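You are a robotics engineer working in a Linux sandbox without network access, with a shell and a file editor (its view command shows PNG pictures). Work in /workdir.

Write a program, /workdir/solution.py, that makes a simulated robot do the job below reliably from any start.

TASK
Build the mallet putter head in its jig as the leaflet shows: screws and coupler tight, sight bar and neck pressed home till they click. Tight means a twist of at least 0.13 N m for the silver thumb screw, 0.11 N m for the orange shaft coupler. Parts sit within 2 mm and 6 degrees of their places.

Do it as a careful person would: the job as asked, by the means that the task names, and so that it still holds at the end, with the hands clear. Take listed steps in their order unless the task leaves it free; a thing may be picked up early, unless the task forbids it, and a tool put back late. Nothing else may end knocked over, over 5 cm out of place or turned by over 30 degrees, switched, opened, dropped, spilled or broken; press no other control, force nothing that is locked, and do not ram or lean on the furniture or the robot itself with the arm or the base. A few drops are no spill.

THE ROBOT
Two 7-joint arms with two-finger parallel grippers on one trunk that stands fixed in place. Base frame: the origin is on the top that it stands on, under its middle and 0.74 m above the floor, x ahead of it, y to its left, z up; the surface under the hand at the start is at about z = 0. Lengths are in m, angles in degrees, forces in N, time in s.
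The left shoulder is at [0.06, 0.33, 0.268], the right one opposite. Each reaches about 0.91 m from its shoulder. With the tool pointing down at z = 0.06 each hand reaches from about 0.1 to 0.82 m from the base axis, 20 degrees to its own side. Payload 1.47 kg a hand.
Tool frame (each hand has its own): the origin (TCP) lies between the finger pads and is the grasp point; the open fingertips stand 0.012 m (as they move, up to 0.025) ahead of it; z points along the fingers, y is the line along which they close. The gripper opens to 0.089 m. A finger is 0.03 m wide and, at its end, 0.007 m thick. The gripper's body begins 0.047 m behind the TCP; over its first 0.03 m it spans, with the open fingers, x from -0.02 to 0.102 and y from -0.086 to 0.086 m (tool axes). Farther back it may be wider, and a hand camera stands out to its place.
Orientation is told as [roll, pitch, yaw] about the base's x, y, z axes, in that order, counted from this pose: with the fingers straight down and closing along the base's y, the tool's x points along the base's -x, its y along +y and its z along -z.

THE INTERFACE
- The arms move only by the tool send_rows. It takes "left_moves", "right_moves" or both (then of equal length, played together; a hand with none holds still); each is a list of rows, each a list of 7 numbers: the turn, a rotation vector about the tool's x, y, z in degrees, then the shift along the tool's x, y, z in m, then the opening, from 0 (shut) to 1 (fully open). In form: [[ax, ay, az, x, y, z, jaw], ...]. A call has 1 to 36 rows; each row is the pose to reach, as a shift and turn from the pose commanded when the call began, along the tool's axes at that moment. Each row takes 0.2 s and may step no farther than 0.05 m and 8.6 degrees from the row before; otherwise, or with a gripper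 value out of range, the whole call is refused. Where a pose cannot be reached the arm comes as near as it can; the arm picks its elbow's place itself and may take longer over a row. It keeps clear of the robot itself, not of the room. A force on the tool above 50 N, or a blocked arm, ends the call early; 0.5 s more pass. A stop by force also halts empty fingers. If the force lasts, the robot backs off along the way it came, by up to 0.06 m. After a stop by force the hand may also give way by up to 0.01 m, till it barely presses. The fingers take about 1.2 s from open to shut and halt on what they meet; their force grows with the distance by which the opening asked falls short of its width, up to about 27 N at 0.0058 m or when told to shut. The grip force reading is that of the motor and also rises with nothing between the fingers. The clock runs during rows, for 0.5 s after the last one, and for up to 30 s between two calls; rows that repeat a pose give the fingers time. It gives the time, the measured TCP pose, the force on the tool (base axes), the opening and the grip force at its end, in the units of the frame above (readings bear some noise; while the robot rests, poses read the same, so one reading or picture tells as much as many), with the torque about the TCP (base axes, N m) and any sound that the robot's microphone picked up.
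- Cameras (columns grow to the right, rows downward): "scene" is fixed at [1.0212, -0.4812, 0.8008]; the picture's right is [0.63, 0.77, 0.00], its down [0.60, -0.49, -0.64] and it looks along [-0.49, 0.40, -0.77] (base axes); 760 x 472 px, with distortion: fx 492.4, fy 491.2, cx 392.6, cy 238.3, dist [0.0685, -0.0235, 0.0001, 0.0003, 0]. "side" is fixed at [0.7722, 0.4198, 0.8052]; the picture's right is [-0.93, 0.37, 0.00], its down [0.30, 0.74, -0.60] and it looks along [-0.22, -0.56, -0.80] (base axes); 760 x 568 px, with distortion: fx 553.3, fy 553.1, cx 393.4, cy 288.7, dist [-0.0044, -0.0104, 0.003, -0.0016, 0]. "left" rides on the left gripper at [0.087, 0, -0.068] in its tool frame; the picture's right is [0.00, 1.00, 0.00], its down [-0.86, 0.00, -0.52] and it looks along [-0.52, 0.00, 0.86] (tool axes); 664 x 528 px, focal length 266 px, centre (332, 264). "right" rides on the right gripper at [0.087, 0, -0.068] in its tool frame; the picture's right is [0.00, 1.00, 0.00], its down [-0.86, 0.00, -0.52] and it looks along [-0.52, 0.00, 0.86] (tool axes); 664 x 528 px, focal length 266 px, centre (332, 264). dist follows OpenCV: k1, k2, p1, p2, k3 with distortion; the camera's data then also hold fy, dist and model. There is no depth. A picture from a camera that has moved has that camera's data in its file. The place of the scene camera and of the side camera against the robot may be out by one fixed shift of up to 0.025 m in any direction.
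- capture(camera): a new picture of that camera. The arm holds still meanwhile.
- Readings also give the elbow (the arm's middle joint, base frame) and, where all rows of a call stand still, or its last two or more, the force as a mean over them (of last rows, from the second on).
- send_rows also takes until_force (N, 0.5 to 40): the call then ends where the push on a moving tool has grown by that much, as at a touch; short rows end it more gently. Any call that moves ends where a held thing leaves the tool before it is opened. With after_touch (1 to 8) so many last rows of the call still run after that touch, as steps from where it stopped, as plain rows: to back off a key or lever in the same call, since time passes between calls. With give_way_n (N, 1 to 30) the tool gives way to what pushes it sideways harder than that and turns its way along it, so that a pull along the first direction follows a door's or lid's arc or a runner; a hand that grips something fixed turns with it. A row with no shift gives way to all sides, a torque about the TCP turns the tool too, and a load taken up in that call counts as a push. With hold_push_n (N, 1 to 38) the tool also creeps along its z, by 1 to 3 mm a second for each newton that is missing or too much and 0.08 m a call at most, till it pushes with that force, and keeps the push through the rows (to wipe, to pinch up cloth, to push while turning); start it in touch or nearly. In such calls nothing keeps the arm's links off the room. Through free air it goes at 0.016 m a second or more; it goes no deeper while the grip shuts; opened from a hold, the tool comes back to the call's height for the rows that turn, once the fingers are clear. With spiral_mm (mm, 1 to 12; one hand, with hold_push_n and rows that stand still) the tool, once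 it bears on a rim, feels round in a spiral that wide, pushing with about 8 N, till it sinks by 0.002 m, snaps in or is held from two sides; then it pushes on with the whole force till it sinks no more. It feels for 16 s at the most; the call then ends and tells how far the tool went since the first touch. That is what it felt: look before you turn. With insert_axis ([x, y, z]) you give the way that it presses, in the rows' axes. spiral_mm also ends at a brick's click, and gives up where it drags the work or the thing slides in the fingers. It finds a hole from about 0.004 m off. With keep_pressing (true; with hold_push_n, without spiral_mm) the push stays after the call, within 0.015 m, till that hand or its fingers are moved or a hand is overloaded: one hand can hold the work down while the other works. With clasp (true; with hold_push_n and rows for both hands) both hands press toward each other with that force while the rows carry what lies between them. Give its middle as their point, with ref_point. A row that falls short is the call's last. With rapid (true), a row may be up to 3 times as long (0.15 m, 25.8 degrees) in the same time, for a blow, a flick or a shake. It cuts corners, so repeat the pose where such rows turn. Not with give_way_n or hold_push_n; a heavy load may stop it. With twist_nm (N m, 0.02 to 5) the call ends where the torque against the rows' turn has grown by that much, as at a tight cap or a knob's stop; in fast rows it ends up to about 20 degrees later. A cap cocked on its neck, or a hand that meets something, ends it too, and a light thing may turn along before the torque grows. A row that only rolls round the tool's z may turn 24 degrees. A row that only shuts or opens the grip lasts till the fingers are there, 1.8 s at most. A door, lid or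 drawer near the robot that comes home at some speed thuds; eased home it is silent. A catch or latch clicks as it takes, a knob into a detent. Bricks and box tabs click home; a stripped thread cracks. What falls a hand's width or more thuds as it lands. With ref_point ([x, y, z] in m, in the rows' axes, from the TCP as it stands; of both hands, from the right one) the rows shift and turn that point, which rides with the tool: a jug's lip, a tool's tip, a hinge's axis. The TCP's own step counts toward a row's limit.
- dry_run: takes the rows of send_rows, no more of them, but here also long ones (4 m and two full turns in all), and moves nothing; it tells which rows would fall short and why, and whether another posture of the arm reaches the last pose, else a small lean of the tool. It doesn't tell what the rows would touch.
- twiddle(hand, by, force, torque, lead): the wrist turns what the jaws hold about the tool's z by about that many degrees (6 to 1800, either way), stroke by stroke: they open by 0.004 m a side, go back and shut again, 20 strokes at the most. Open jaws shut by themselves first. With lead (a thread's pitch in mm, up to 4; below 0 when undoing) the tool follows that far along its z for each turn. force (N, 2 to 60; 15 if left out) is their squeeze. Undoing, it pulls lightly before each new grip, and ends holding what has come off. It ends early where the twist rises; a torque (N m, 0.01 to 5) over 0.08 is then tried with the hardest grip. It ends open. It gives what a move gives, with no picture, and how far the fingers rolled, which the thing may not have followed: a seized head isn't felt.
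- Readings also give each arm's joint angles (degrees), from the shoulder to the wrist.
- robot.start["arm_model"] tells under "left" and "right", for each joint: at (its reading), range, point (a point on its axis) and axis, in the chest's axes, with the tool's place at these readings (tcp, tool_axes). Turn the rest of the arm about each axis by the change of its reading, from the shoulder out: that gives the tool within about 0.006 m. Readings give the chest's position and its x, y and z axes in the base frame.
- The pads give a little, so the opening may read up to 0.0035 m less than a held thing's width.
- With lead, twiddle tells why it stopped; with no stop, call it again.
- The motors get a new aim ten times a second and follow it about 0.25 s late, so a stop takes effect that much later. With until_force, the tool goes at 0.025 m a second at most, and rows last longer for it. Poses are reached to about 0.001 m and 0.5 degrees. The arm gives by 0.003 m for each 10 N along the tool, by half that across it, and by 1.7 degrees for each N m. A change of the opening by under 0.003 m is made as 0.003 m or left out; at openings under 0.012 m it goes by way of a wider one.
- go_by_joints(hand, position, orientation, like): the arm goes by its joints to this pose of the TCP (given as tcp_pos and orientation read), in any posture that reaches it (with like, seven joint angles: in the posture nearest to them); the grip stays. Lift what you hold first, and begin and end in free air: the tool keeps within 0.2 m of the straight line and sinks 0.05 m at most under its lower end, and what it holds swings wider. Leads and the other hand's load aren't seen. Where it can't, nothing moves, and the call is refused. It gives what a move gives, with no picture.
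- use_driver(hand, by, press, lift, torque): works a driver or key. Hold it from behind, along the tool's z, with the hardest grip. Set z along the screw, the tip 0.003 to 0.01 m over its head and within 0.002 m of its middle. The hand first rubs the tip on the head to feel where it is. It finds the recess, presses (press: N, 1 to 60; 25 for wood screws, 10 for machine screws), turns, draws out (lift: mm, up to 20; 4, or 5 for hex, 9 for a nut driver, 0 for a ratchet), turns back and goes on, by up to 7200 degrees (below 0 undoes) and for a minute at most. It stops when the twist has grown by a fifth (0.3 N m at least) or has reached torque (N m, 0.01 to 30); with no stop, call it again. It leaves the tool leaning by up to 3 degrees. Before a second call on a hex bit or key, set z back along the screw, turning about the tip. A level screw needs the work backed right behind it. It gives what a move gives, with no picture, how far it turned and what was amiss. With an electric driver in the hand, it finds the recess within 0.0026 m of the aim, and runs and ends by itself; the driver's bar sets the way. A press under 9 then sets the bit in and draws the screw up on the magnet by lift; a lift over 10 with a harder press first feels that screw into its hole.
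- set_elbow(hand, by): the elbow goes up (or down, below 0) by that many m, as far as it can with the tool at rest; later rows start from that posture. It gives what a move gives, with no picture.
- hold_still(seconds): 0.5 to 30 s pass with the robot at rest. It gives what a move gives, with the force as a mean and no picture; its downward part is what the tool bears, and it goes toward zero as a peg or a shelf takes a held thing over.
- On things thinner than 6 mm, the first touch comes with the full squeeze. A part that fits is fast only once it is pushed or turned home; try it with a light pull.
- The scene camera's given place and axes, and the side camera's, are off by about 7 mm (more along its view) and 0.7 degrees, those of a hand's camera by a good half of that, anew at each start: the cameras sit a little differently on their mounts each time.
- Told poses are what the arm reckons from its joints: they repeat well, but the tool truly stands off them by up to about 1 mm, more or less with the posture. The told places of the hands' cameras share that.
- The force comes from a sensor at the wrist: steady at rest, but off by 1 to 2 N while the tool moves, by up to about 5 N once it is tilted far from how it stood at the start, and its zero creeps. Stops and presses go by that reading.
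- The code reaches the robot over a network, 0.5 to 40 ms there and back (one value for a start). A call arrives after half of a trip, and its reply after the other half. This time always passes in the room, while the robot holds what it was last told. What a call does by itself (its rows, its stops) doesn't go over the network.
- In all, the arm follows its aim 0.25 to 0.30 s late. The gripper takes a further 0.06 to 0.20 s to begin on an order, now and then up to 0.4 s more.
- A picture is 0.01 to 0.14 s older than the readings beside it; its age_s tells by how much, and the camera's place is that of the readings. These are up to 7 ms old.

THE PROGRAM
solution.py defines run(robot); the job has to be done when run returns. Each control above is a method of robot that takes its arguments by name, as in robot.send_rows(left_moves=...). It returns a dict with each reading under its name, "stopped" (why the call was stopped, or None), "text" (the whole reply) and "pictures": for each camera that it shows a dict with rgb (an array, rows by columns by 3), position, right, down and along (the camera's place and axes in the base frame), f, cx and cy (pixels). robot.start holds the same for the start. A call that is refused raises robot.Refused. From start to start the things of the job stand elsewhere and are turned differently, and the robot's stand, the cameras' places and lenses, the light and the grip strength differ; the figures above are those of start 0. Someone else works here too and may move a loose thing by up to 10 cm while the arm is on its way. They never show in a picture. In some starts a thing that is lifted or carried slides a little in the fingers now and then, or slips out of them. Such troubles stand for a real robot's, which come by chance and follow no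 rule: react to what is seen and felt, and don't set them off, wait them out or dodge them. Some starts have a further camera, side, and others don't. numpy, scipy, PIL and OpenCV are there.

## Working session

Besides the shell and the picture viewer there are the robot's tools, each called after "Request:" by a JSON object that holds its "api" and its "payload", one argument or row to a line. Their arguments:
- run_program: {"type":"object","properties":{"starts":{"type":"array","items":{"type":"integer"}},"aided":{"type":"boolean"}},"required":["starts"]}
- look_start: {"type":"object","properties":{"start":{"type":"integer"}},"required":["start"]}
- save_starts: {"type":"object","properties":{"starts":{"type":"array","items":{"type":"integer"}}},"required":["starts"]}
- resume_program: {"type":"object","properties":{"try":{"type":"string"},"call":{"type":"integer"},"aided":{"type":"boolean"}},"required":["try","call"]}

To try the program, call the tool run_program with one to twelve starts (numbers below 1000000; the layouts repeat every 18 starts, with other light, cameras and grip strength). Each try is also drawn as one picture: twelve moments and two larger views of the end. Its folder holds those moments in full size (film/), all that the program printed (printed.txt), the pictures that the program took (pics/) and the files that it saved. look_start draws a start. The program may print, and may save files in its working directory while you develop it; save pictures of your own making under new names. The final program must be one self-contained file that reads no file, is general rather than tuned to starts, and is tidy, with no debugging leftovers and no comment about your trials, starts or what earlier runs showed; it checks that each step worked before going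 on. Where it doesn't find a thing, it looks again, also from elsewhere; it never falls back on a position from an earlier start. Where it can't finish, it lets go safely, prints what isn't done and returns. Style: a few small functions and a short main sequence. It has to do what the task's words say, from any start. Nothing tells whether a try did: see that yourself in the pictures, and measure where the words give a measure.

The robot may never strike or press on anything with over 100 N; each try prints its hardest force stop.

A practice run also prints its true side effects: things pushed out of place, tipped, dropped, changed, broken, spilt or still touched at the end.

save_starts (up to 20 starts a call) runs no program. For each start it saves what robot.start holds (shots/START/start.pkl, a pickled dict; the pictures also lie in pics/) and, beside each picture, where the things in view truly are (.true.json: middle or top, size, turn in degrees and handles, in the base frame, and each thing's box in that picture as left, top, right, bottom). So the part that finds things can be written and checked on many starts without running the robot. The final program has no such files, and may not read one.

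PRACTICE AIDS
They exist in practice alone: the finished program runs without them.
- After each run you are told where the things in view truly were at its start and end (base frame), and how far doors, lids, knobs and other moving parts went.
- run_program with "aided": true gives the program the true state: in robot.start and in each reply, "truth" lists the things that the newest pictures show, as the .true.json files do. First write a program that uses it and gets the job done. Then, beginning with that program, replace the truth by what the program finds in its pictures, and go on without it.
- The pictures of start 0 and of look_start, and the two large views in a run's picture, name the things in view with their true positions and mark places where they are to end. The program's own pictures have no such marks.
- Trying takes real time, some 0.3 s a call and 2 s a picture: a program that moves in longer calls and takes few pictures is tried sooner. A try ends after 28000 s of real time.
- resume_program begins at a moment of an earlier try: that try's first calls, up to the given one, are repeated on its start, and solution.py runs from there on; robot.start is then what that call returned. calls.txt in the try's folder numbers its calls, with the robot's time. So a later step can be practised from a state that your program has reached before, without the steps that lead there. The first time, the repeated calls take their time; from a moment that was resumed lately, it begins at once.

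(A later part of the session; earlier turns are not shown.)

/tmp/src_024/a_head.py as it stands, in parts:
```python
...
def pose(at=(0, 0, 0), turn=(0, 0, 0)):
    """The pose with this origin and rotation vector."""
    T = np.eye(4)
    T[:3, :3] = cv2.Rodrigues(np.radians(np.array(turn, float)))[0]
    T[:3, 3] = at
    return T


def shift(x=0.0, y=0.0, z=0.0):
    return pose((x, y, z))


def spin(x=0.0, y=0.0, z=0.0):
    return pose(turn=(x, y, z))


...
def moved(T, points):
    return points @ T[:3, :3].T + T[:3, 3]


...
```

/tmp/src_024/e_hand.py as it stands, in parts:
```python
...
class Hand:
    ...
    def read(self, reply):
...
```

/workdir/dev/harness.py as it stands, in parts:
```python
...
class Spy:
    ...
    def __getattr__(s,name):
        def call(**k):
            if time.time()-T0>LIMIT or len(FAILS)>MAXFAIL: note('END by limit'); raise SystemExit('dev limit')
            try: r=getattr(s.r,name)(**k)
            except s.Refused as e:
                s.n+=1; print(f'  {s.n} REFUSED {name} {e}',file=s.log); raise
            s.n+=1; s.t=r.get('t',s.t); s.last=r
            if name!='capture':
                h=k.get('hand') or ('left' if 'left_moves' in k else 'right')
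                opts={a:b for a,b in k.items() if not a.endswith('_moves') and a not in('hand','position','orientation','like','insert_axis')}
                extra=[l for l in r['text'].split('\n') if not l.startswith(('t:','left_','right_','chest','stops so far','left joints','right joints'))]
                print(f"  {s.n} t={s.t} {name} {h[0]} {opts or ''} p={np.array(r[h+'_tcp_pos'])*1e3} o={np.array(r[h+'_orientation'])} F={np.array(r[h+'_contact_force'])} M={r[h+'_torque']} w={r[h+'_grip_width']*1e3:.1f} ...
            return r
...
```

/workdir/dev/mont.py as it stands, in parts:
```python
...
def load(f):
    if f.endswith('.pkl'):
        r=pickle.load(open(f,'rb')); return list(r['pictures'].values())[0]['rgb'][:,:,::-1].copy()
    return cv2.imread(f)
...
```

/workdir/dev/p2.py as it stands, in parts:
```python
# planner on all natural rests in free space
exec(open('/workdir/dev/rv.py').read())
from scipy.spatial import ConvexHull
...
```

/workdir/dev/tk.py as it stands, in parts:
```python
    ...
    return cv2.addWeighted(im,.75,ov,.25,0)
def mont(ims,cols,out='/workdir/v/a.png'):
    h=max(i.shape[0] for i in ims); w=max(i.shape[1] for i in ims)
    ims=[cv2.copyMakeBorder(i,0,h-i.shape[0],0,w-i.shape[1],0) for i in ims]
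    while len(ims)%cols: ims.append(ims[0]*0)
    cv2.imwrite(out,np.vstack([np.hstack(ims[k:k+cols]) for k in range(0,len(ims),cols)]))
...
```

```bash
cd /workdir; cat runs/02[24]*/log.txt | grep -o "heard:[^;]*" | sed -E 's/[0-9.]+/N/g' | cut -c1-60 | sort | uniq -c | sort -rn | head; echo; for d in runs/024*; do echo $d $(grep -o "wrench [0-9.]* [A-Za-z]*\|at about [0-9.]* N m\|placed thumb\|placed coupler" $d/log.txt | sed 's/wrench //; s/at about /tw/; s/ N m//; s/ True/+/; s/ False/-/; s/placed .*/|/' | awk '!(/^tw/ && $0==p){print} {p=$0}' | tr '\n' ' '); done; grep -h "twist_nm" runs/024_start6[01]/log.txt | cut -c1-330 | head -8
```

```text
     41 heard: snap 
      7 heard: thud stopped in row N (left hand): the held thing lef
      3 heard: snap stopped in row N (left hand): it sank and bears 

runs/024_start60 tw0.16 0.208- 0.208- 0.208- 0.137+ | tw0.18 0.208- 0.208- 0.208- 0.137+ | tw0.31 0.176+ |
runs/024_start61 tw0.18 0.208- 0.208- 0.208- 0.137+ | tw0.18 0.208- 0.208- 0.208- 0.137+ | tw0.35 0.176+ |
runs/024_start62 tw0.17 0.208- 0.208- 0.208- 0.137+ | 0.208- 0.208- 0.208- 0.137- tw0.18 0.208- 0.208- 0.208- 0.137+ |
runs/024_start63 tw0.19 0.208- 0.208- 0.208- 0.137+ | tw0.20 0.208- 0.208- 0.208- 0.137+ | tw0.34 0.176+ |
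runs/024_start64 tw0.17 0.208- 0.208- 0.208- 0.137+ | tw0.18 0.208- 0.208- 0.208- 0.137+ | tw0.35 0.176+ |
runs/024_start65 tw0.20 0.208- 0.208- 0.208- 0.137+ | tw0.20 0.208- 0.208- 0.208- 0.137+ | tw0.32 0.176+ |
runs/024_start66 tw0.25 0.208+ | tw0.21 0.208- 0.208- 0.208+ | tw0.34 0.176+ |
runs/024_start67 tw0.19 0.208- 0.208- 0.208- 0.137+ | tw0.19 0.208- 0.208- 0.208- 0.137+ | tw0.33 0.176+ |
runs/024_start68 tw0.17 0.208- 0.208- 0.208- 0.137+ | tw0.16 0.208- 0.208- 0.208- 0.137+ | 0.176+ |
runs/024_start69 tw0.21 0.208- 0.208- 0.208- 0.137+ | tw0.18 0.208- 0.208- 0.208- 0.137+ | tw0.34 0.176+ |
runs/024_start70 tw0.18 0.208- 0.208- 0.208- 0.137+ | tw0.19 0.208- 0.208- 0.208- 0.137+ | tw0.35 0.176+ |
runs/024_start71 tw0.18 0.208- 0.208- 0.208- 0.137+ | tw0.16 0.208- 0.208- 0.208- 0.137+ | tw0.27 0.176+ |
  321 t=616.1 send_rows r {'twist_nm': 0.20800000000000002} p=[517.   55.4  66.7] o=[  0.   -0.1 165.4] F=[-0.3  1.1  0. ] M=[-0.15, -0.08, 0.04] w=19.2/26.2 j=[38 35  2 95 -1 49 55] 
  325 t=632.6 send_rows r {'twist_nm': 0.20800000000000002} p=[516.7  55.4  67.1] o=[  0.    0.1 165.1] F=[0.5 2.  0. ] M=[-0.15, -0.09, 0.06] w=19.2/26.4 j=[38 35  2 95 -1 49 56] 
  329 t=650.2 send_rows r {'twist_nm': 0.20800000000000002} p=[516.9  55.3  67. ] o=[  0.    0.1 165. ] F=[0.5 1.7 0. ] M=[-0.14, -0.1, 0.05] w=19.2/25.7 j=[38 35  2 95 -1 49 56] 
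  333 t=658.6 send_rows r {'twist_nm': 0.1365} p=[517.3  55.3  67.2] o=[   0.     0.1 -157.1] F=[0.2 0.8 0. ] M=[-0.1, -0.1, -0.04] w=19.2/26.1 j=[32 35  9 95 -7 49 21] stopped in row 7 (right hand): the torque grew by the amount asked; the commanded pose is now the measured one 
  382 t=899.7 send_rows r {'twist_nm': 0.20800000000000002} p=[517.1 125.4  66.1] o=[  0.2  -0.1 165.2] F=[-0.8  1.   0.2] M=[-0.07, -0.15, 0.06] w=19.2/26.2 j=[43 44  1 79 -1 56 60] 
  386 t=916.2 send_rows r {'twist_nm': 0.20800000000000002} p=[517.2 125.4  66.4] o=[ -0.2   0.  165. ] F=[-0.5  0.4  0.4] M=[-0.09, -0.09, 0.09] w=19.2/26.1 j=[43 44  1 80 -1 55 60] 
  390 t=932.2 send_rows r {'twist_nm': 0.20800000000000002} p=[516.8 125.9  66.4] o=[  0.1  -0.1 165.1] F=[-1.1  1.2  0.5] M=[-0.1, -0.12, 0.09] w=19.2/26.0 j=[44 44  1 79 -1 56 60] 
  394 t=938.7 send_rows r {'twist_nm': 0.1365} p=[516.5 125.3  67.1] o=[   0.1    0.  -152.2] F=[-1.   0.8  0.5] M=[-0.06, -0.11, -0.06] w=19.2/25.7 j=[38 44  9 79 -8 56 21] stopped in row 3 (right hand): the torque grew by the amount asked; the commanded pose is now the measured one 
```

```bash
cd /workdir; cat > /tmp/l.py <<'E'
import json,glob,cv2,numpy as np
exec(open('/workdir/dev/rv.py').read())
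LEAF={0:(245,-21,103),1:(260,-8,81),2:(241,73,91),3:(261,69,100),5:(226,20,99),6:(246,108,88),7:(258,196,92),8:(260,154,79),9:(189,20,87),10:(239,-116,90),11:(248,39,90),12:(243,59,79),13:(260,-25,98),14:(296,94,101),15:(265,-16,88),16:(252,-29,85),4:(235,100,92),17:(230,0,90)}
out=[]
for n in range(18):
    d=json.load(open(f'/workdir/shots/{n}/pics/000_scene.json')); im=cv2.imread(f'/workdir/shots/{n}/pics/000_scene.png')
    x,y,yaw=LEAF[n]; F=pose((x,y,0),(0,0,yaw-90))@shift(96)@spin(y=-27)
    u,v=np.meshgrid(np.linspace(-215,215,390),np.linspace(300,-5,276)); W=moved(F,np.stack([0*u,u,v],-1))/1000-d['position']
    c=np.stack([W@d['right'],W@d['down'],W@d['along']],-1); q=c[...,:2]/c[...,2:]; r2=(q**2).sum(-1,keepdims=True); k=d.get('dist',[0,0]); q=q*(1+k[0]*r2+k[1]*r2**2)
    px=(q*d['f']+(d['cx'],d['cy'])).astype(np.float32); o=cv2.remap(im,px[...,0],px[...,1],cv2.INTER_CUBIC); cv2.putText(o,str(n),(3,14),0,.5,(0,0,255),2); out.append(o)
cv2.imwrite('/workdir/v/a.png',np.vstack([np.hstack((out+[0*o]*2)[k:k+5]) for k in range(0,20,5)]))
E
timeout 100 python3 /tmp/l.py
```

```text
(no output)
```

```bash
cd /workdir; ls; wc -l src/*.py; grep -n "def press_down" -A40 src/*.py
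```

```text
dev
pics
runs
shots
solution.py
src
start0
v
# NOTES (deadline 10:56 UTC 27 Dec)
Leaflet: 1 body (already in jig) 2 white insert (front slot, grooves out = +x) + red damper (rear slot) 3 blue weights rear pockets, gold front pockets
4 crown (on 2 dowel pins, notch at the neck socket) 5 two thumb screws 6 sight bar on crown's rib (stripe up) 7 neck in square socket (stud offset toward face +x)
8 ferrule over stud 9 coupler (KNURL DOWN, thin sleeve with bore up).
   86 src/a_head.py
  126 src/b_shape.py
   65 src/c_models.py
  111 src/c_things.py
  188 src/d_vision.py
  135 src/e_hand.py
  198 src/f_find.py
  131 src/g_grip.py
  469 src/h_job.py
   11 src/z_run.py
 1520 total
src/h_job.py:382:    def press_down(self, hand, part):
src/h_job.py-383-        """Presses on a part with the shut fingers, and feels whether it is down."""
src/h_job.py-384-        corners = part.shape.corners
src/h_job.py-385-        at = moved(part.seat, corners[corners[:, 2] == part.shape.high[2]].mean(0))
src/h_job.py-386-        limit = at[2] + fingertip(0) + 1.3
src/h_job.py-387-        self.touch(hand, part, at, part.height)
src/h_job.py-388-        for force in 10, 22, 30, 38:
src/h_job.py-389-            if not hand.clicked and (part.catch or hand.T[2, 3] > limit):
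src/h_job.py-390-                hand.push(force)
src/h_job.py-391-        part.home = hand.clicked or hand.T[2, 3] < limit
src/h_job.py-392-        part.jammed = not part.catch and hand.T[2, 3] > limit + 4
src/h_job.py-393-        hand.move(shift(z=40) @ hand.aim, step=15)
src/h_job.py-394-        if not part.home:
src/h_job.py-395-            raise Failed(f'the {part.name} does not go down')
src/h_job.py-396-
src/h_job.py-397-    def check(self, hand, part, needed=0.5):
src/h_job.py-398-        """Looks whether a part is in its seat, and how high. The ferrule is home by sight, as the stud shields it."""
src/h_job.py-399-        over = upright(part.seat[:3, 3] + (part.shape.high[2] + 45) * Z, wrap(lean_and_yaw(hand.aim)[1], 180))
src/h_job.py-400-        if not hand.can_reach(over):
src/h_job.py-401-            over = upright(over[:3, 3], hand.yaw)
src/h_job.py-402-        pictures = self.views(hand, over, ((-30, 45), (-30, -45), (10, 0)))
src/h_job.py-403-        self.measure_base(part.base, pictures)
src/h_job.py-404-        score, part.T = max((fit(part, shift(z=z) @ part.seat, pictures, self.known(part), spread=(1, 1, 3, 2, 2, 2))
src/h_job.py-405-                             for z in range(0, int(part.rim) + 1, 3)), key=first)
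src/h_job.py-406-        part.home = (part.home or part.shape is FERRULE) and part.height < 4
src/h_job.py-407-        if score < needed or part.height == np.inf:
src/h_job.py-408-            part.home = False
src/h_job.py-409-            part.lose(part.centre)
src/h_job.py-410-            raise Failed(f'the {part.name} is not in its seat')
src/h_job.py-411-
src/h_job.py-412-    # The steps
src/h_job.py-413-
src/h_job.py-414-    def recover(self, regrip):
src/h_job.py-415-        """Takes both hands away after a failure. With regrip, a part that is still held is to be taken anew."""
src/h_job.py-416-        hands = sorted(self.hands, key=lambda hand: bool(hand.part))
src/h_job.py-417-        for hand in hands:
src/h_job.py-418-            if hand.T[2, 3] < 280:
src/h_job.py-419-                hand.move(hand.T @ shift(z=-45), step=15)
src/h_job.py-420-        for hand in hands:
src/h_job.py-421-            self.park(hand)
src/h_job.py-422-            if hand.part and regrip:
```

View /workdir/v/a.png

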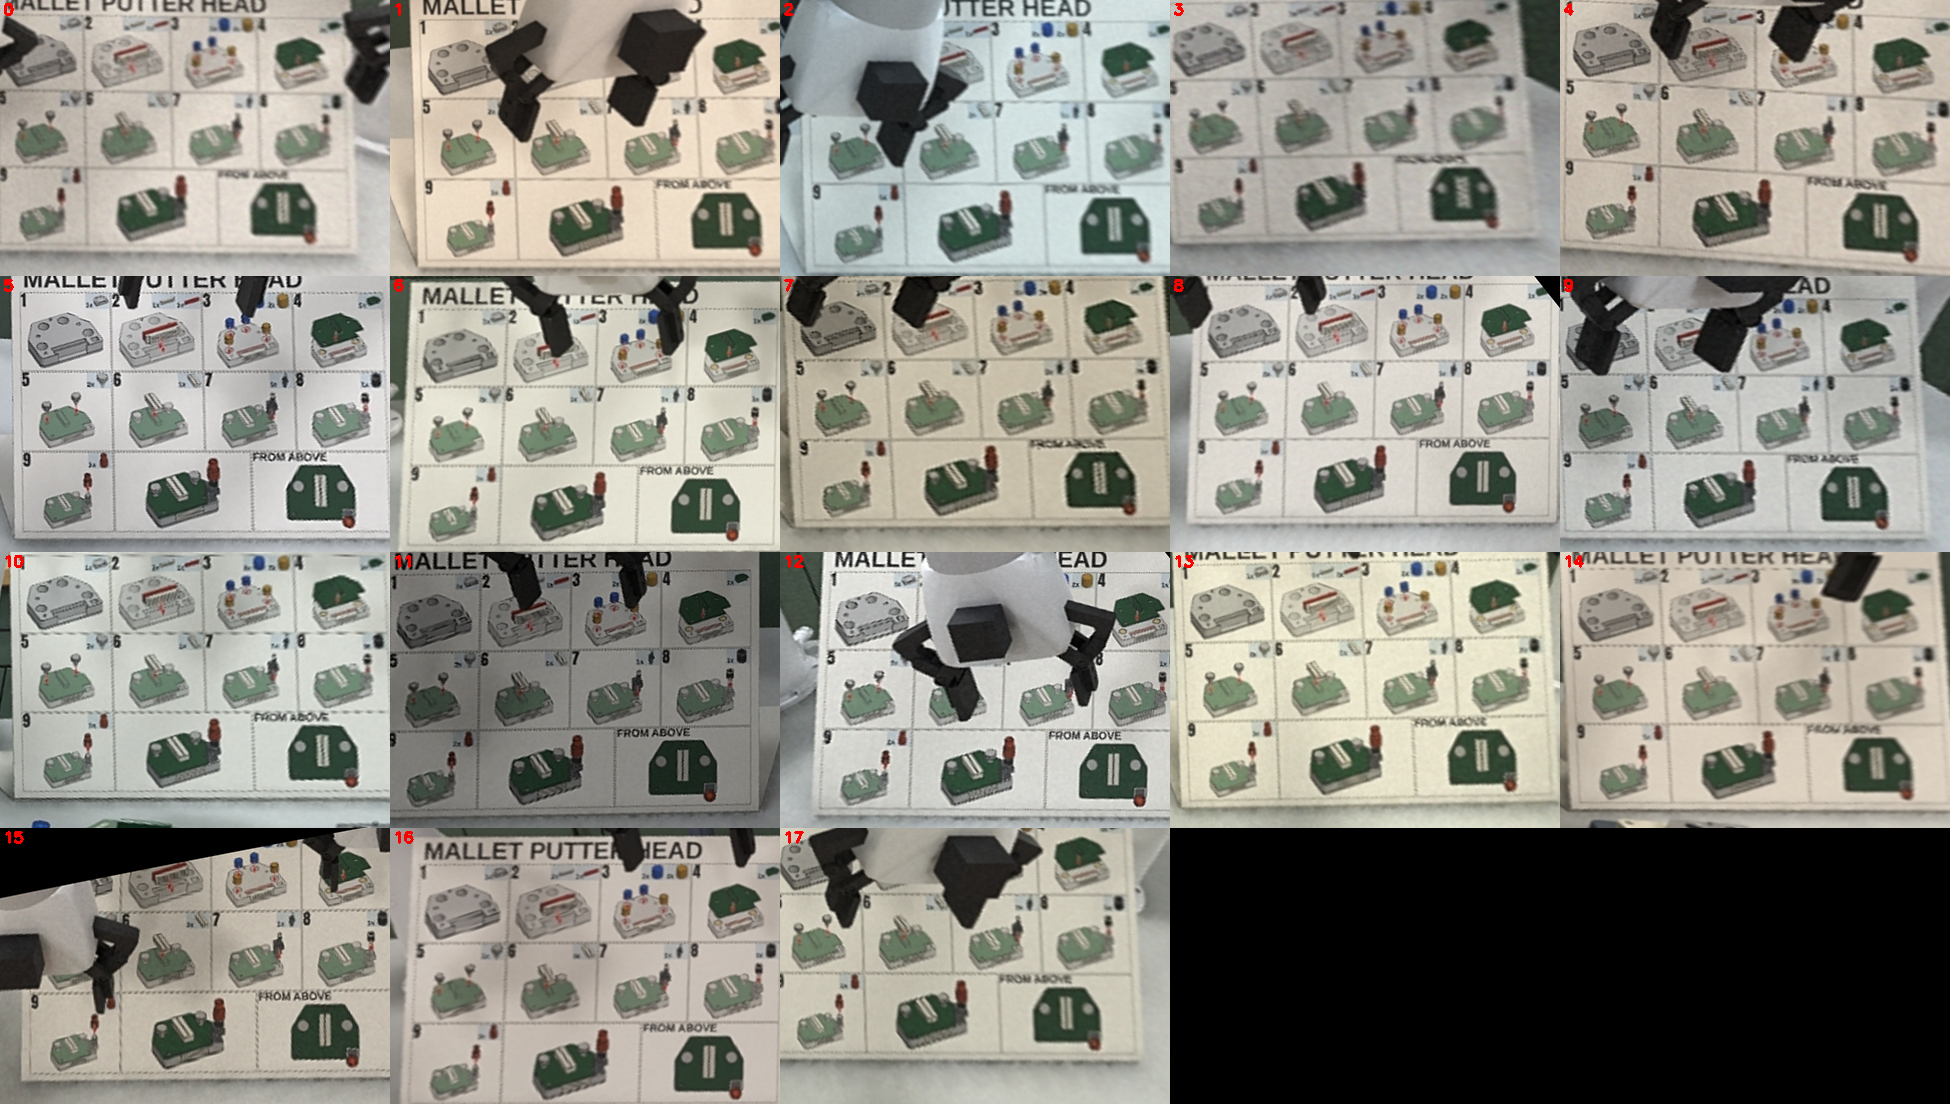

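```bash
cd /workdir; python3 - <<'E'
p='src/h_job.py'
s=open(p).read()
old="        part.home = hand.clicked or hand.T[2, 3] < limit\n"
new="        part.home = hand.clicked or hand.T[2, 3] < limit + (0 if part.catch else 0.7)\n"
assert old in s
open(p,'w').write(s.replace(old,new))
E
dev/build.sh; python3 -c "import solution; print('ok')"; awk 'length>120' solution.py; wc solution.py; cat src/h_job.py src/z_run.py
```

```text
ok
 1520 10079 78570 solution.py


# -------------------------------------------------------------------------------------------------------- the job

class Job:
    """The two hands and what they know of the table."""

    def __init__(self, robot):
        self.left, self.right = self.hands = Hand(robot, 'left'), Hand(robot, 'right')
        self.left.other, self.right.other = self.right, self.left
        self.things = make_things()
        self.jig, self.weight_board, self.neck_board, *self.parts = self.things
        self.troubles, self.first_sights = (Failed, robot.Refused), []

    def known(self, but=None):
        return [thing for thing in self.things if thing.T is not None and thing is not but]

    def hand_for(self, *places):
        """The hand that has to stretch least for these places."""
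        return min(self.hands, key=lambda hand: max(norm(hand.arm(upright(at, 0))) for at in places))

    def holder(self):
        return next((hand for hand in self.hands if hand.part), None)

    # Getting about

    def clear_height(self, hand, start, goal):
        """How high the TCP has to stay between two poses for the gripper and its load to pass over everything."""
        points = np.vstack([np.zeros((1, 3))] + [thing.skin[::17] for thing in self.known()])
        axis = np.outer((0, -100, -200, -300), Z)
        swept = np.linspace(moved(start, axis), moved(goal, axis), 12).reshape(-1, 3)
        away = norm(points[:, None, :2] - swept[:, :2], axis=2).min(1)
        top = (points[:, 2] - np.interp(away, (65, 80, 130, 150), (0, 30, 30, 200))).max(initial=0)
        load = moved(inv(hand.grip.tool), hand.part.shape.corners) if hand.part else np.zeros((1, 3))
        body = np.vstack([edge_points(gripper_boxes(16)), load])
        return top + 12 - min((body @ T[2, :3]).min() for T in (start, goal))

    def way(self, hand, goal):
        """The poses that take a hand up, over and down to a goal."""
        z = self.clear_height(hand, hand.aim, goal)
        return [placed(T, (*T[:2, 3], z)) for T in (hand.aim, goal) if T[2, 3] < z - 1] + [goal]

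    def travel(self, hand, goal, **options):
        if hand.move(*self.way(hand, goal), **options) or not alike(hand.T, goal):
            raise Failed(f'the {hand.name} hand did not get where it was to go')

    def park(self, hand):
        """Takes a hand out of the other one's way, with the arm in its natural posture."""
        goal = upright((500, self.jig.centre[1] + hand.side * 370, 300), hand.yaw)
        if not alike(hand.T, goal):
            hand.move(*self.way(hand, goal))
            if hand.is_twisted() or not alike(hand.T, goal):
                hand.swing(goal)

    # Looking

    def view(self, hand, T):
        """A picture from this pose of the tool, or from as near to it as is safe."""
        T = hand.within_reach(placed(T, (*T[:2, 3], max(T[2, 3], self.clear_height(hand, T, T)))))
        if hand.move(*self.way(hand, T), opening=None if hand.part else OPEN):
            raise Failed(f'the {hand.name} hand was stopped')
        return hand.look()

    def views(self, hand, around, offsets):
        """Pictures from beside a pose of the tool, taken no nearer to the leaflet than need be."""
        limit = min(self.jig.centre[0] - 85, max(rear(around) - 15, min(around[0, 3] + 20, FREE)))
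        poses = [around @ shift(x, y) for x, y in offsets]
        return [self.view(hand, shift(max(limit - rear(T), 0)) @ T) for T in poses]

    def measure_base(self, base, pictures):
        """Measures a base anew, as this hand reckons it; the parts that are home in it follow."""
        others = [(thing.shape, thing.T) for thing in self.known(base)]
        base.T = levelled(refine(base.shape, base.T, pictures, others, (2, 2, 1, 0.1, 0.1, 2))[0])
        for part in self.parts:
            if part.home and part.base is base:
                part.T = part.seat

    def set_up(self):
        """Finds the jig with each hand, and on each side a board with its parts."""
        for hand in self.hands:
            hand.move(placed(hand.T, np.maximum(hand.T[:3, 3], (450, -np.inf, 330))), opening=OPEN)
            hand.swing(upright((500, hand.side * 400, 300), hand.yaw))
        sides = (self.right, self.weight_board, self.parts[:7]), (self.left, self.neck_board, self.parts[7:])
        sights = []
        for hand, board, parts in sides:
            self.calibrate(hand)
            pictures = self.sweep(hand, self.jig.centre[1] + hand.side * 230, hand.yaw)
            sights += [(picture.tool, picture.rgb) for picture in pictures]
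            self.identify(board, pictures)
            for part in sorted(parts, key=lambda part: (part.shape.radius < 35, -norm(part.look.colour))):
                part.near = None if board.T is None else board.centre
                self.identify(part, pictures)
            self.park(hand)
        for thing in self.things:
            if thing.T is None:
                self.search(thing)
        self.first_sights = sights

    def calibrate(self, hand):
        """Finds the jig, where exactly the camera sits on its hand, and how far the arm's readings are out."""
        for middle in 40, 190, -110:
            pictures = [self.view(hand, upright((x, middle + hand.side * y, 250), hand.yaw))
                        for x, y in ((470, 110), (580, 0))]
            hand.white = pictures[0].table_colour()
            hand.mount = max((calibrate_by_fingers(p) for p in pictures), key=first)[1]
            for picture in pictures:
                picture.mount, picture.white = hand.mount, hand.white
            score, T = find(self.jig, pictures, [])
            if score > 1:
                pictures += [self.view(hand, upright((T[0, 3] + x, T[1, 3] + hand.side * y, 130), hand.yaw))
                             for x, y in ((60, -70), (-50, -70), (-50, 30), (60, 30))]
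                hand.mount, T = calibrate_by_jig(hand.mount, T, pictures)
                if self.jig.T is None:
                    self.jig.T = shift(z=-T[2, 3]) @ T
                hand.error = T[:3, 3] - self.jig.T[:3, 3]
                return hand.read(hand.reply)
        raise Failed('the jig is not in sight')

    def sweep(self, hand, y, yaw):
        """Pictures from a zigzag over a stretch of the table, with the known things taken out of the search."""
        pictures = [self.view(hand, upright((620 - 150 * (k % 2), y + hand.side * 60 * (k - 3), 130), yaw))
                    for k in range(7)]
        for picture, thing in itertools.product(pictures, self.known()):
            picture.explain(thing)
        return pictures

    def identify(self, thing, pictures):
        score, T = find(thing, pictures, self.known())
        if score > LIKELY:
            thing.T = T
            for picture in pictures:
                picture.explain(thing)

    def search(self, thing):
        """Looks for a thing where it was last, then among all that has changed, then again from another side.

        Each find that was weak, or did not bear a closer look, raises the score that the next one needs.
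        """
        thing.rests, thing.tumbles = [*thing.rests, *thing.tumbles], ()
        middle = self.jig.centre
        last = middle if thing.near is None else thing.near
        nearest, best = self.hand_for((*last[:2], 0)), (LIKELY + 0.07 * thing.doubts, None)
        stretches = [(nearest, np.clip(last[1], -450, 450))]
        stretches += [(hand, middle[1] + hand.side * 230) for hand in (nearest, nearest.other)]
        for turn, (hand, y) in itertools.product((0, 90), stretches):
            self.park(hand.other)
            pictures, thing.near = self.sweep(hand, y, hand.yaw - hand.side * turn), last
            for picture, (tool, earlier) in itertools.product(pictures, self.first_sights):
                if alike(picture.tool, tool):
                    picture.paint_out(earlier)
                    thing.near = None
            best = max(best, find(thing, pictures, self.known()), key=first)
            if best[0] > SURE + 0.07 * thing.doubts:
                break
        thing.T, thing.doubts = best[1], thing.doubts + (best[0] < SURE)

    def look_closely(self, hand, part, yaw):
        """Measures a part from three sides."""
        pictures = self.views(hand, upright(part.centre + (0, 0, 55), yaw), ((-70, 45), (-70, -45), (0, 0)))
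        known = self.known(part)
        score, T = max(locate(part, [part.centre], pictures, known, 10), fit(part, part.T, pictures, known), key=first)
        if score < 0.8:
            part.doubts += 1
            part.lose(part.centre)
            raise Failed(f'the {part.name} is no longer where it was')
        level = levelled(T @ pose(part.shape.centre)) @ pose(-part.shape.centre)
        if norm(moved(level, part.shape.corners) - moved(T, part.shape.corners), axis=1).max() < 1.2:
            T = level
        part.T = right_way_up(part, T, pictures, known) if part.shape in (INSERT, DAMPER, BAR) else T

    def look_at_load(self, hand, views):
        """The pose of a hand's part in its tool's frame, from pictures relative to that tool."""
        if abs(hand.width - hand.grip.width) > 4:
            hand.grip = hand.grip._replace(final=False)
            raise Failed(f'the {hand.part.name} has shifted in the fingers')
        score, T = in_fingers(hand.part, inv(hand.grip.tool), views)
        return T if score > 0.2 else inv(hand.grip.tool)

    # Taking

    def close_on(self, hand, part, T, grip):
        """Brings the open fingers round a part with the pose T and shuts them."""
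        tool = T @ grip.tool
        hand.move(tool, until_force=5)
        part.lose(tool[:3, 3])
        if norm(hand.T[:3, 3] - tool[:3, 3]) < 2.5:
            hand.move(opening=0)
            if -4 < hand.width - grip.width < 1.5:
                miss = inv(tool) @ hand.T
                hand.part, hand.grip = part, grip._replace(tool=grip.tool @ shift(miss[0, 3], 0, miss[2, 3]))
                return
        part.misses[grip.width] += 1
        hand.move(opening=grip.opening)
        raise Failed(f'the fingers missed the {part.name}')

    def touch(self, hand, part, at, height):
        """Comes down with the shut fingers toward a point of a part, which may stand higher by this much."""
        points = surroundings(self.known(part), at)
        tool = min((upright(at + fingertip(0) * Z, yaw) for yaw in range(0, 360, 15)),
                   key=lambda T: awkward(hand, T) - 10 * room(gripper_boxes(0), shift(z=1.5) @ T, points))
        self.travel(hand, shift(z=height + 8) @ tool, opening=0)
        hand.clicked = False
        hand.move(shift(z=-2) @ tool, until_force=4)

    def drag_clear(self, hand, part):
        """Draws a part into the open under the shut fingers."""
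        way, skin = way_out(hand, part, self.known(part)), part.skin
        self.touch(hand, part, max(skin[norm((skin - part.centre)[:, :2], axis=1) < 7], key=lambda p: p[2]), 5)
        hand.move(shift(z=-1.5) @ hand.aim)
        hand.move(pose(way) @ hand.aim, until_force=12)
        hand.move(shift(z=40) @ hand.aim, step=15)
        part.lose(part.centre + way)

    def pick_up(self, part):
        """Picks a part up where it lies. Returns the hand, and the other hand's grip if it has to be turned."""
        hand = self.hand_for(part.centre, part.seat[:3, 3])
        if not hand.can_reach(upright(part.centre, 180)):
            hand = hand.other
        self.park(hand.other)
        _, T, grip, _ = choose_grip(hand, part, self.known(part))
        self.look_closely(hand, part, lean_and_yaw(T @ grip.tool)[1] if grip else hand.yaw)
        _, T, grip, second = choose_grip(hand, part, self.known(part))
        if not grip:
            self.drag_clear(hand, part)
            raise Failed(f'there was no room to take hold of the {part.name}')
        self.travel(hand, T @ grip.tool @ shift(z=-25), opening=grip.opening)
        self.close_on(hand, part, T, grip)
        part.home = part.jammed = False
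        hand.move(shift(z=20) @ hand.aim, step=10)
        return hand, second

    def let_go(self, hand):
        """Opens the fingers and draws them back; the part stays where it is."""
        hand.part.T, hand.part = hand.T @ inv(hand.grip.tool), None
        hand.move(opening=hand.grip.opening)
        hand.move(hand.aim @ shift(z=-40), step=15)

    def put_aside(self, hand):
        """Puts the part in a hand down, level, where there is room all round it."""
        self.park(hand.other)
        hands = self.hands if hand.grip.final else [hand]
        places = np.array([at for at in grid(np.arange(460, 661, 15), span(600, 15), [70])
                           if all(norm(h.arm(upright(at, 0))) < h.reach - 12 for h in hands)])[:, :2]
        taken = np.vstack([thing.skin[::17, :2] for thing in self.known()])
        free = np.array([norm(taken - at, axis=1).min() for at in places])
        room_needed = hand.part.shape.radius + 45
        at = places[np.argmax(np.minimum(free, room_needed) - norm(places - hand.T[:2, 3], axis=1) / 30)]
        T = levelled(upright(hand.aim[:3, 3], lean_and_yaw(hand.aim)[1]) @ inv(hand.grip.tool))
        load = moved(T, hand.part.shape.corners)
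        tool = shift(*at - load[:, :2].mean(0), -load[:, 2].min()) @ T @ hand.grip.tool
        self.travel(hand, shift(z=12) @ tool)
        hand.move(shift(z=-3) @ tool, until_force=2.5)
        self.let_go(hand)

    def meeting(self, giver, between):
        """The giver's pose over the jig for passing a part to a hand that has this pose in the giver's frame."""
        across, choices = unit(between[:3, 2] - Z) * giver.side, []
        for roll in range(0, 360, 30):
            T = spin(y=roll) @ pose(turn=unit(np.cross(across, Y) + (1e-6, 0, 0)) * angle(across, Y))
            tools = (giver, T), (giver.other, T @ between)
            over = shift(*self.jig.centre)
            height = max(self.clear_height(hand, over @ tool, over @ tool) - tool[2, 3] for hand, tool in tools)
            height += 30 + 45 * abs((T @ between)[2, 1])
            at = shift(max(self.jig.centre[0], 500), self.jig.centre[1], max(height, 150))
            cost = sum(awkward(hand, at @ tool) + 10 * (1 + tool[2, 2]) ** 2 for hand, tool in tools) + height / 50
            choices.append((cost, at @ T))
        return min(choices, key=first)[1]

    def hand_over(self, giver, symmetry, grip):
        """Passes the part to the other hand, which takes it by its top."""
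        taker, part, views = giver.other, giver.part, []
        self.travel(giver, self.meeting(giver, inv(giver.grip.tool) @ symmetry @ grip.tool))
        tool = giver.T @ inv(giver.grip.tool) @ symmetry @ grip.tool
        self.travel(taker, tool @ shift(z=-90), opening=OPEN)
        for x, y, z in (20, 40, -55), (20, -40, -55), (0, 0, -30):
            taker.move(tool @ shift(x, y, z))
            views.append(taker.look().relative_to(giver.T))
        giver.move()
        T = giver.T @ self.look_at_load(giver, views) @ symmetry
        taker.move(T @ grip.tool @ shift(z=-20), opening=grip.opening)
        self.close_on(taker, part, T, grip)
        self.let_go(giver)
        part.T = None
        giver.move(giver.aim @ shift(z=-50))
        self.park(giver)
        if taker.is_twisted():
            self.park(taker)
        return taker

    def fetch(self, part):
        """Returns the hand that holds the part ready to go in."""
        for _ in range(4):
            hand, second = (self.holder(), None) if self.holder() else self.pick_up(part)
            if second:
                hand = self.hand_over(hand, *second)
            if hand.grip.final and self.place_for(hand, part, hand.grip)[0] is not None:
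                return hand
            self.put_aside(hand)
        raise Failed(f'the {part.name} cannot be turned upright')

    # Putting in

    def place_for(self, hand, part, grip):
        """Which of its like poses a part held by this grip is to have, and how far the fingers have to stop short."""
        points, boxes = surroundings(self.known(part), part.seat[:3, 3]), gripper_boxes(grip.opening, grip.width)
        best = np.inf, None, None
        for symmetry in [s for s in part.symmetries if s[2, 2] > 0]:
            tool = part.seat @ symmetry @ grip.tool
            cost = sum(awkward(hand, shift(z=part.rim + 8) @ tool @ spin(z=z)) for z in (0, 60 * bool(part.torque)))
            for short in range(int(part.rim)) if cost < best[0] else ():
                if room(boxes, shift(z=short) @ tool, points) > 0.9:
                    best = min(best, (cost + short, symmetry, short), key=first)
                    break
        return best[1:]

    def line_up(self, hand):
        """Holds the part just over its seat. Returns the tool's pose with the part home, and the height to let go."""
        part = hand.part
        over = shift(z=part.rim + 10) @ part.seat @ self.place_for(hand, part, hand.grip)[0] @ hand.grip.tool
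        pictures = self.views(hand, over, ((-60, 40), (-60, -40), (0, 0)))
        self.measure_base(part.base, pictures)
        T = self.look_at_load(hand, [pictures[-1].relative_to(hand.T)])
        slide = hand.grip.tool @ T
        if norm(moved(slide, part.shape.centre) - part.shape.centre) > 2.2 or norm(turn_of(slide)) > 8:
            hand.grip = hand.grip._replace(tool=inv(T))
        symmetry, short = self.place_for(hand, part, hand.grip)
        if symmetry is None:
            raise Failed(f'there is no room to put the {part.name} in')
        tool = part.seat @ symmetry @ hand.grip.tool
        self.travel(hand, shift(z=part.rim + 6) @ tool)
        return tool, short

    def put_in(self, hand):
        """Lowers the part into its seat, feeling for the opening if it meets the rim, and fastens it.

        A thread that may have caught is never drawn back, as the head would come with it.
        """
        part, grip = hand.part, hand.grip
        tool, short = self.line_up(hand)
        limit, hand.clicked = tool[2, 3] + max(short, part.catch) + 1.8, False
        hand.move(shift(z=short) @ tool, until_force=4)
        if hand.T[2, 3] > limit or (part.torque and hand.grip is not grip):
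            hand.push(8, spiral_mm=4)
        if hand.T[2, 3] > max(limit, tool[2, 3] + part.rim + (1 if part.torque else -4)):
            raise Failed(f'the {part.name} did not go in')
        if part.torque:
            part.T, hand.part = part.seat, None
            self.tighten(hand, part, tool, hand.grip.opening)
        else:
            for force in (22, 30, 38) if part.catch else ():
                if not hand.clicked:
                    hand.push(force)
            part.home = hand.clicked if part.catch else not short and hand.T[2, 3] < limit
            self.let_go(hand)

    def tighten(self, hand, part, tool, opening):
        """Runs the held thread down and tightens it with strokes that may slip, then proves it with a lighter one."""
        hand.push(3)
        for count, by in enumerate((360, 720, 720, 720, 720)):
            stopped = hand.twiddle(by)
            if stopped and 'nothing' in stopped:
                part.lose(part.centre)
                raise Failed(f'the {part.name} is no longer between the fingers')
            hand.move(tool @ shift(z=2.5), opening=opening + 2)
            if stopped or count > 2:
                part.home = any(hand.wrench(factor * part.torque) for factor in (1.6, 1.6, 1.6, 1.05))
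            if part.home:
                return hand.move(hand.aim @ shift(z=-40), step=15)
        raise Failed(f'the {part.name} did not get tight')

    def tighten_again(self, hand, part):
        grip = grips(part, 0, 0)[0]
        symmetry, _ = self.place_for(hand, part, grip)
        if symmetry is None:
            raise Failed(f'the {part.name} is out of reach')
        tool = part.seat @ symmetry @ grip.tool
        self.travel(hand, shift(z=35) @ tool, opening=grip.opening)
        hand.move(shift(z=max(part.height - 2, 0)) @ tool, until_force=5)
        hand.move(opening=0)
        self.tighten(hand, part, tool, grip.opening)

    def press_down(self, hand, part):
        """Presses on a part with the shut fingers, and feels whether it is down."""
        corners = part.shape.corners
        at = moved(part.seat, corners[corners[:, 2] == part.shape.high[2]].mean(0))
        limit = at[2] + fingertip(0) + 1.3
        self.touch(hand, part, at, part.height)
        for force in 10, 22, 30, 38:
            if not hand.clicked and (part.catch or hand.T[2, 3] > limit):
                hand.push(force)
        part.home = hand.clicked or hand.T[2, 3] < limit + (0 if part.catch else 0.7)
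        part.jammed = not part.catch and hand.T[2, 3] > limit + 4
        hand.move(shift(z=40) @ hand.aim, step=15)
        if not part.home:
            raise Failed(f'the {part.name} does not go down')

    def check(self, hand, part, needed=0.5):
        """Looks whether a part is in its seat, and how high. The ferrule is home by sight, as the stud shields it."""
        over = upright(part.seat[:3, 3] + (part.shape.high[2] + 45) * Z, wrap(lean_and_yaw(hand.aim)[1], 180))
        if not hand.can_reach(over):
            over = upright(over[:3, 3], hand.yaw)
        pictures = self.views(hand, over, ((-30, 45), (-30, -45), (10, 0)))
        self.measure_base(part.base, pictures)
        score, part.T = max((fit(part, shift(z=z) @ part.seat, pictures, self.known(part), spread=(1, 1, 3, 2, 2, 2))
                             for z in range(0, int(part.rim) + 1, 3)), key=first)
        part.home = (part.home or part.shape is FERRULE) and part.height < 4
        if score < needed or part.height == np.inf:
            part.home = False
            part.lose(part.centre)
            raise Failed(f'the {part.name} is not in its seat')

    # The steps

    def recover(self, regrip):
        """Takes both hands away after a failure. With regrip, a part that is still held is to be taken anew."""
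        hands = sorted(self.hands, key=lambda hand: bool(hand.part))
        for hand in hands:
            if hand.T[2, 3] < 280:
                hand.move(hand.T @ shift(z=-45), step=15)
        for hand in hands:
            self.park(hand)
            if hand.part and regrip:
                hand.grip = hand.grip._replace(final=False)

    def find_again(self, part):
        """Looks for a lost part, first in its own seat if it was lost near there."""
        at = part.seat[:3, 3]
        if part.near is not None and norm((part.near - at)[:2]) < 60:
            self.park(self.hand_for(at).other)
            with contextlib.suppress(Failed):
                return self.check(self.hand_for(at), part, 1.1 if part.shape is INSERT else 0.7)
        self.search(part)
        if part.T is None:
            raise Lost(f'the {part.name} cannot be found')

    def step(self, part):
        """Brings a part home from wherever it is."""
        if part.T is None and not self.holder():
            self.find_again(part)
        if part.height == np.inf or part.jammed:
            hand = self.fetch(part)
            self.put_in(hand)
        else:
            hand = self.hand_for(part.seat[:3, 3])
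            self.park(hand.other)
        if not (part.home and part.catch):
            self.check(hand, part)
        if not part.home:
            (self.tighten_again if part.torque else self.press_down)(hand, part)
        part.T = part.seat

    def assemble(self, part):
        for attempt in range(9):
            try:
                if attempt:
                    self.recover(regrip=attempt % 3 == 0)
                return self.step(part)
            except self.troubles as trouble:
                if attempt == 8 or isinstance(trouble, Lost):
                    raise

    def leave(self):
        """Puts down what is still held and takes both hands clear."""
        with contextlib.suppress(*self.troubles):
            if self.holder():
                self.put_aside(self.holder())
        for hand in self.hands if self.jig.T is not None else ():
            with contextlib.suppress(*self.troubles):
                self.park(hand)


def run(robot):
    job = Job(robot)
    try:
        job.set_up()
        for part in job.parts:
            job.assemble(part)
    except job.troubles as trouble:
        print(f'Stopped, as {trouble}. Not done:', ', '.join(part.name for part in job.parts if not part.home))
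    job.leave()
```

```bash
cd /workdir; rm -rf /tmp/src_025; cp -r src /tmp/src_025; cp solution.py /tmp/final_025.py; grep -n "harness\|open(\|pickle\|truth" solution.py
```

```text
(no output)
```

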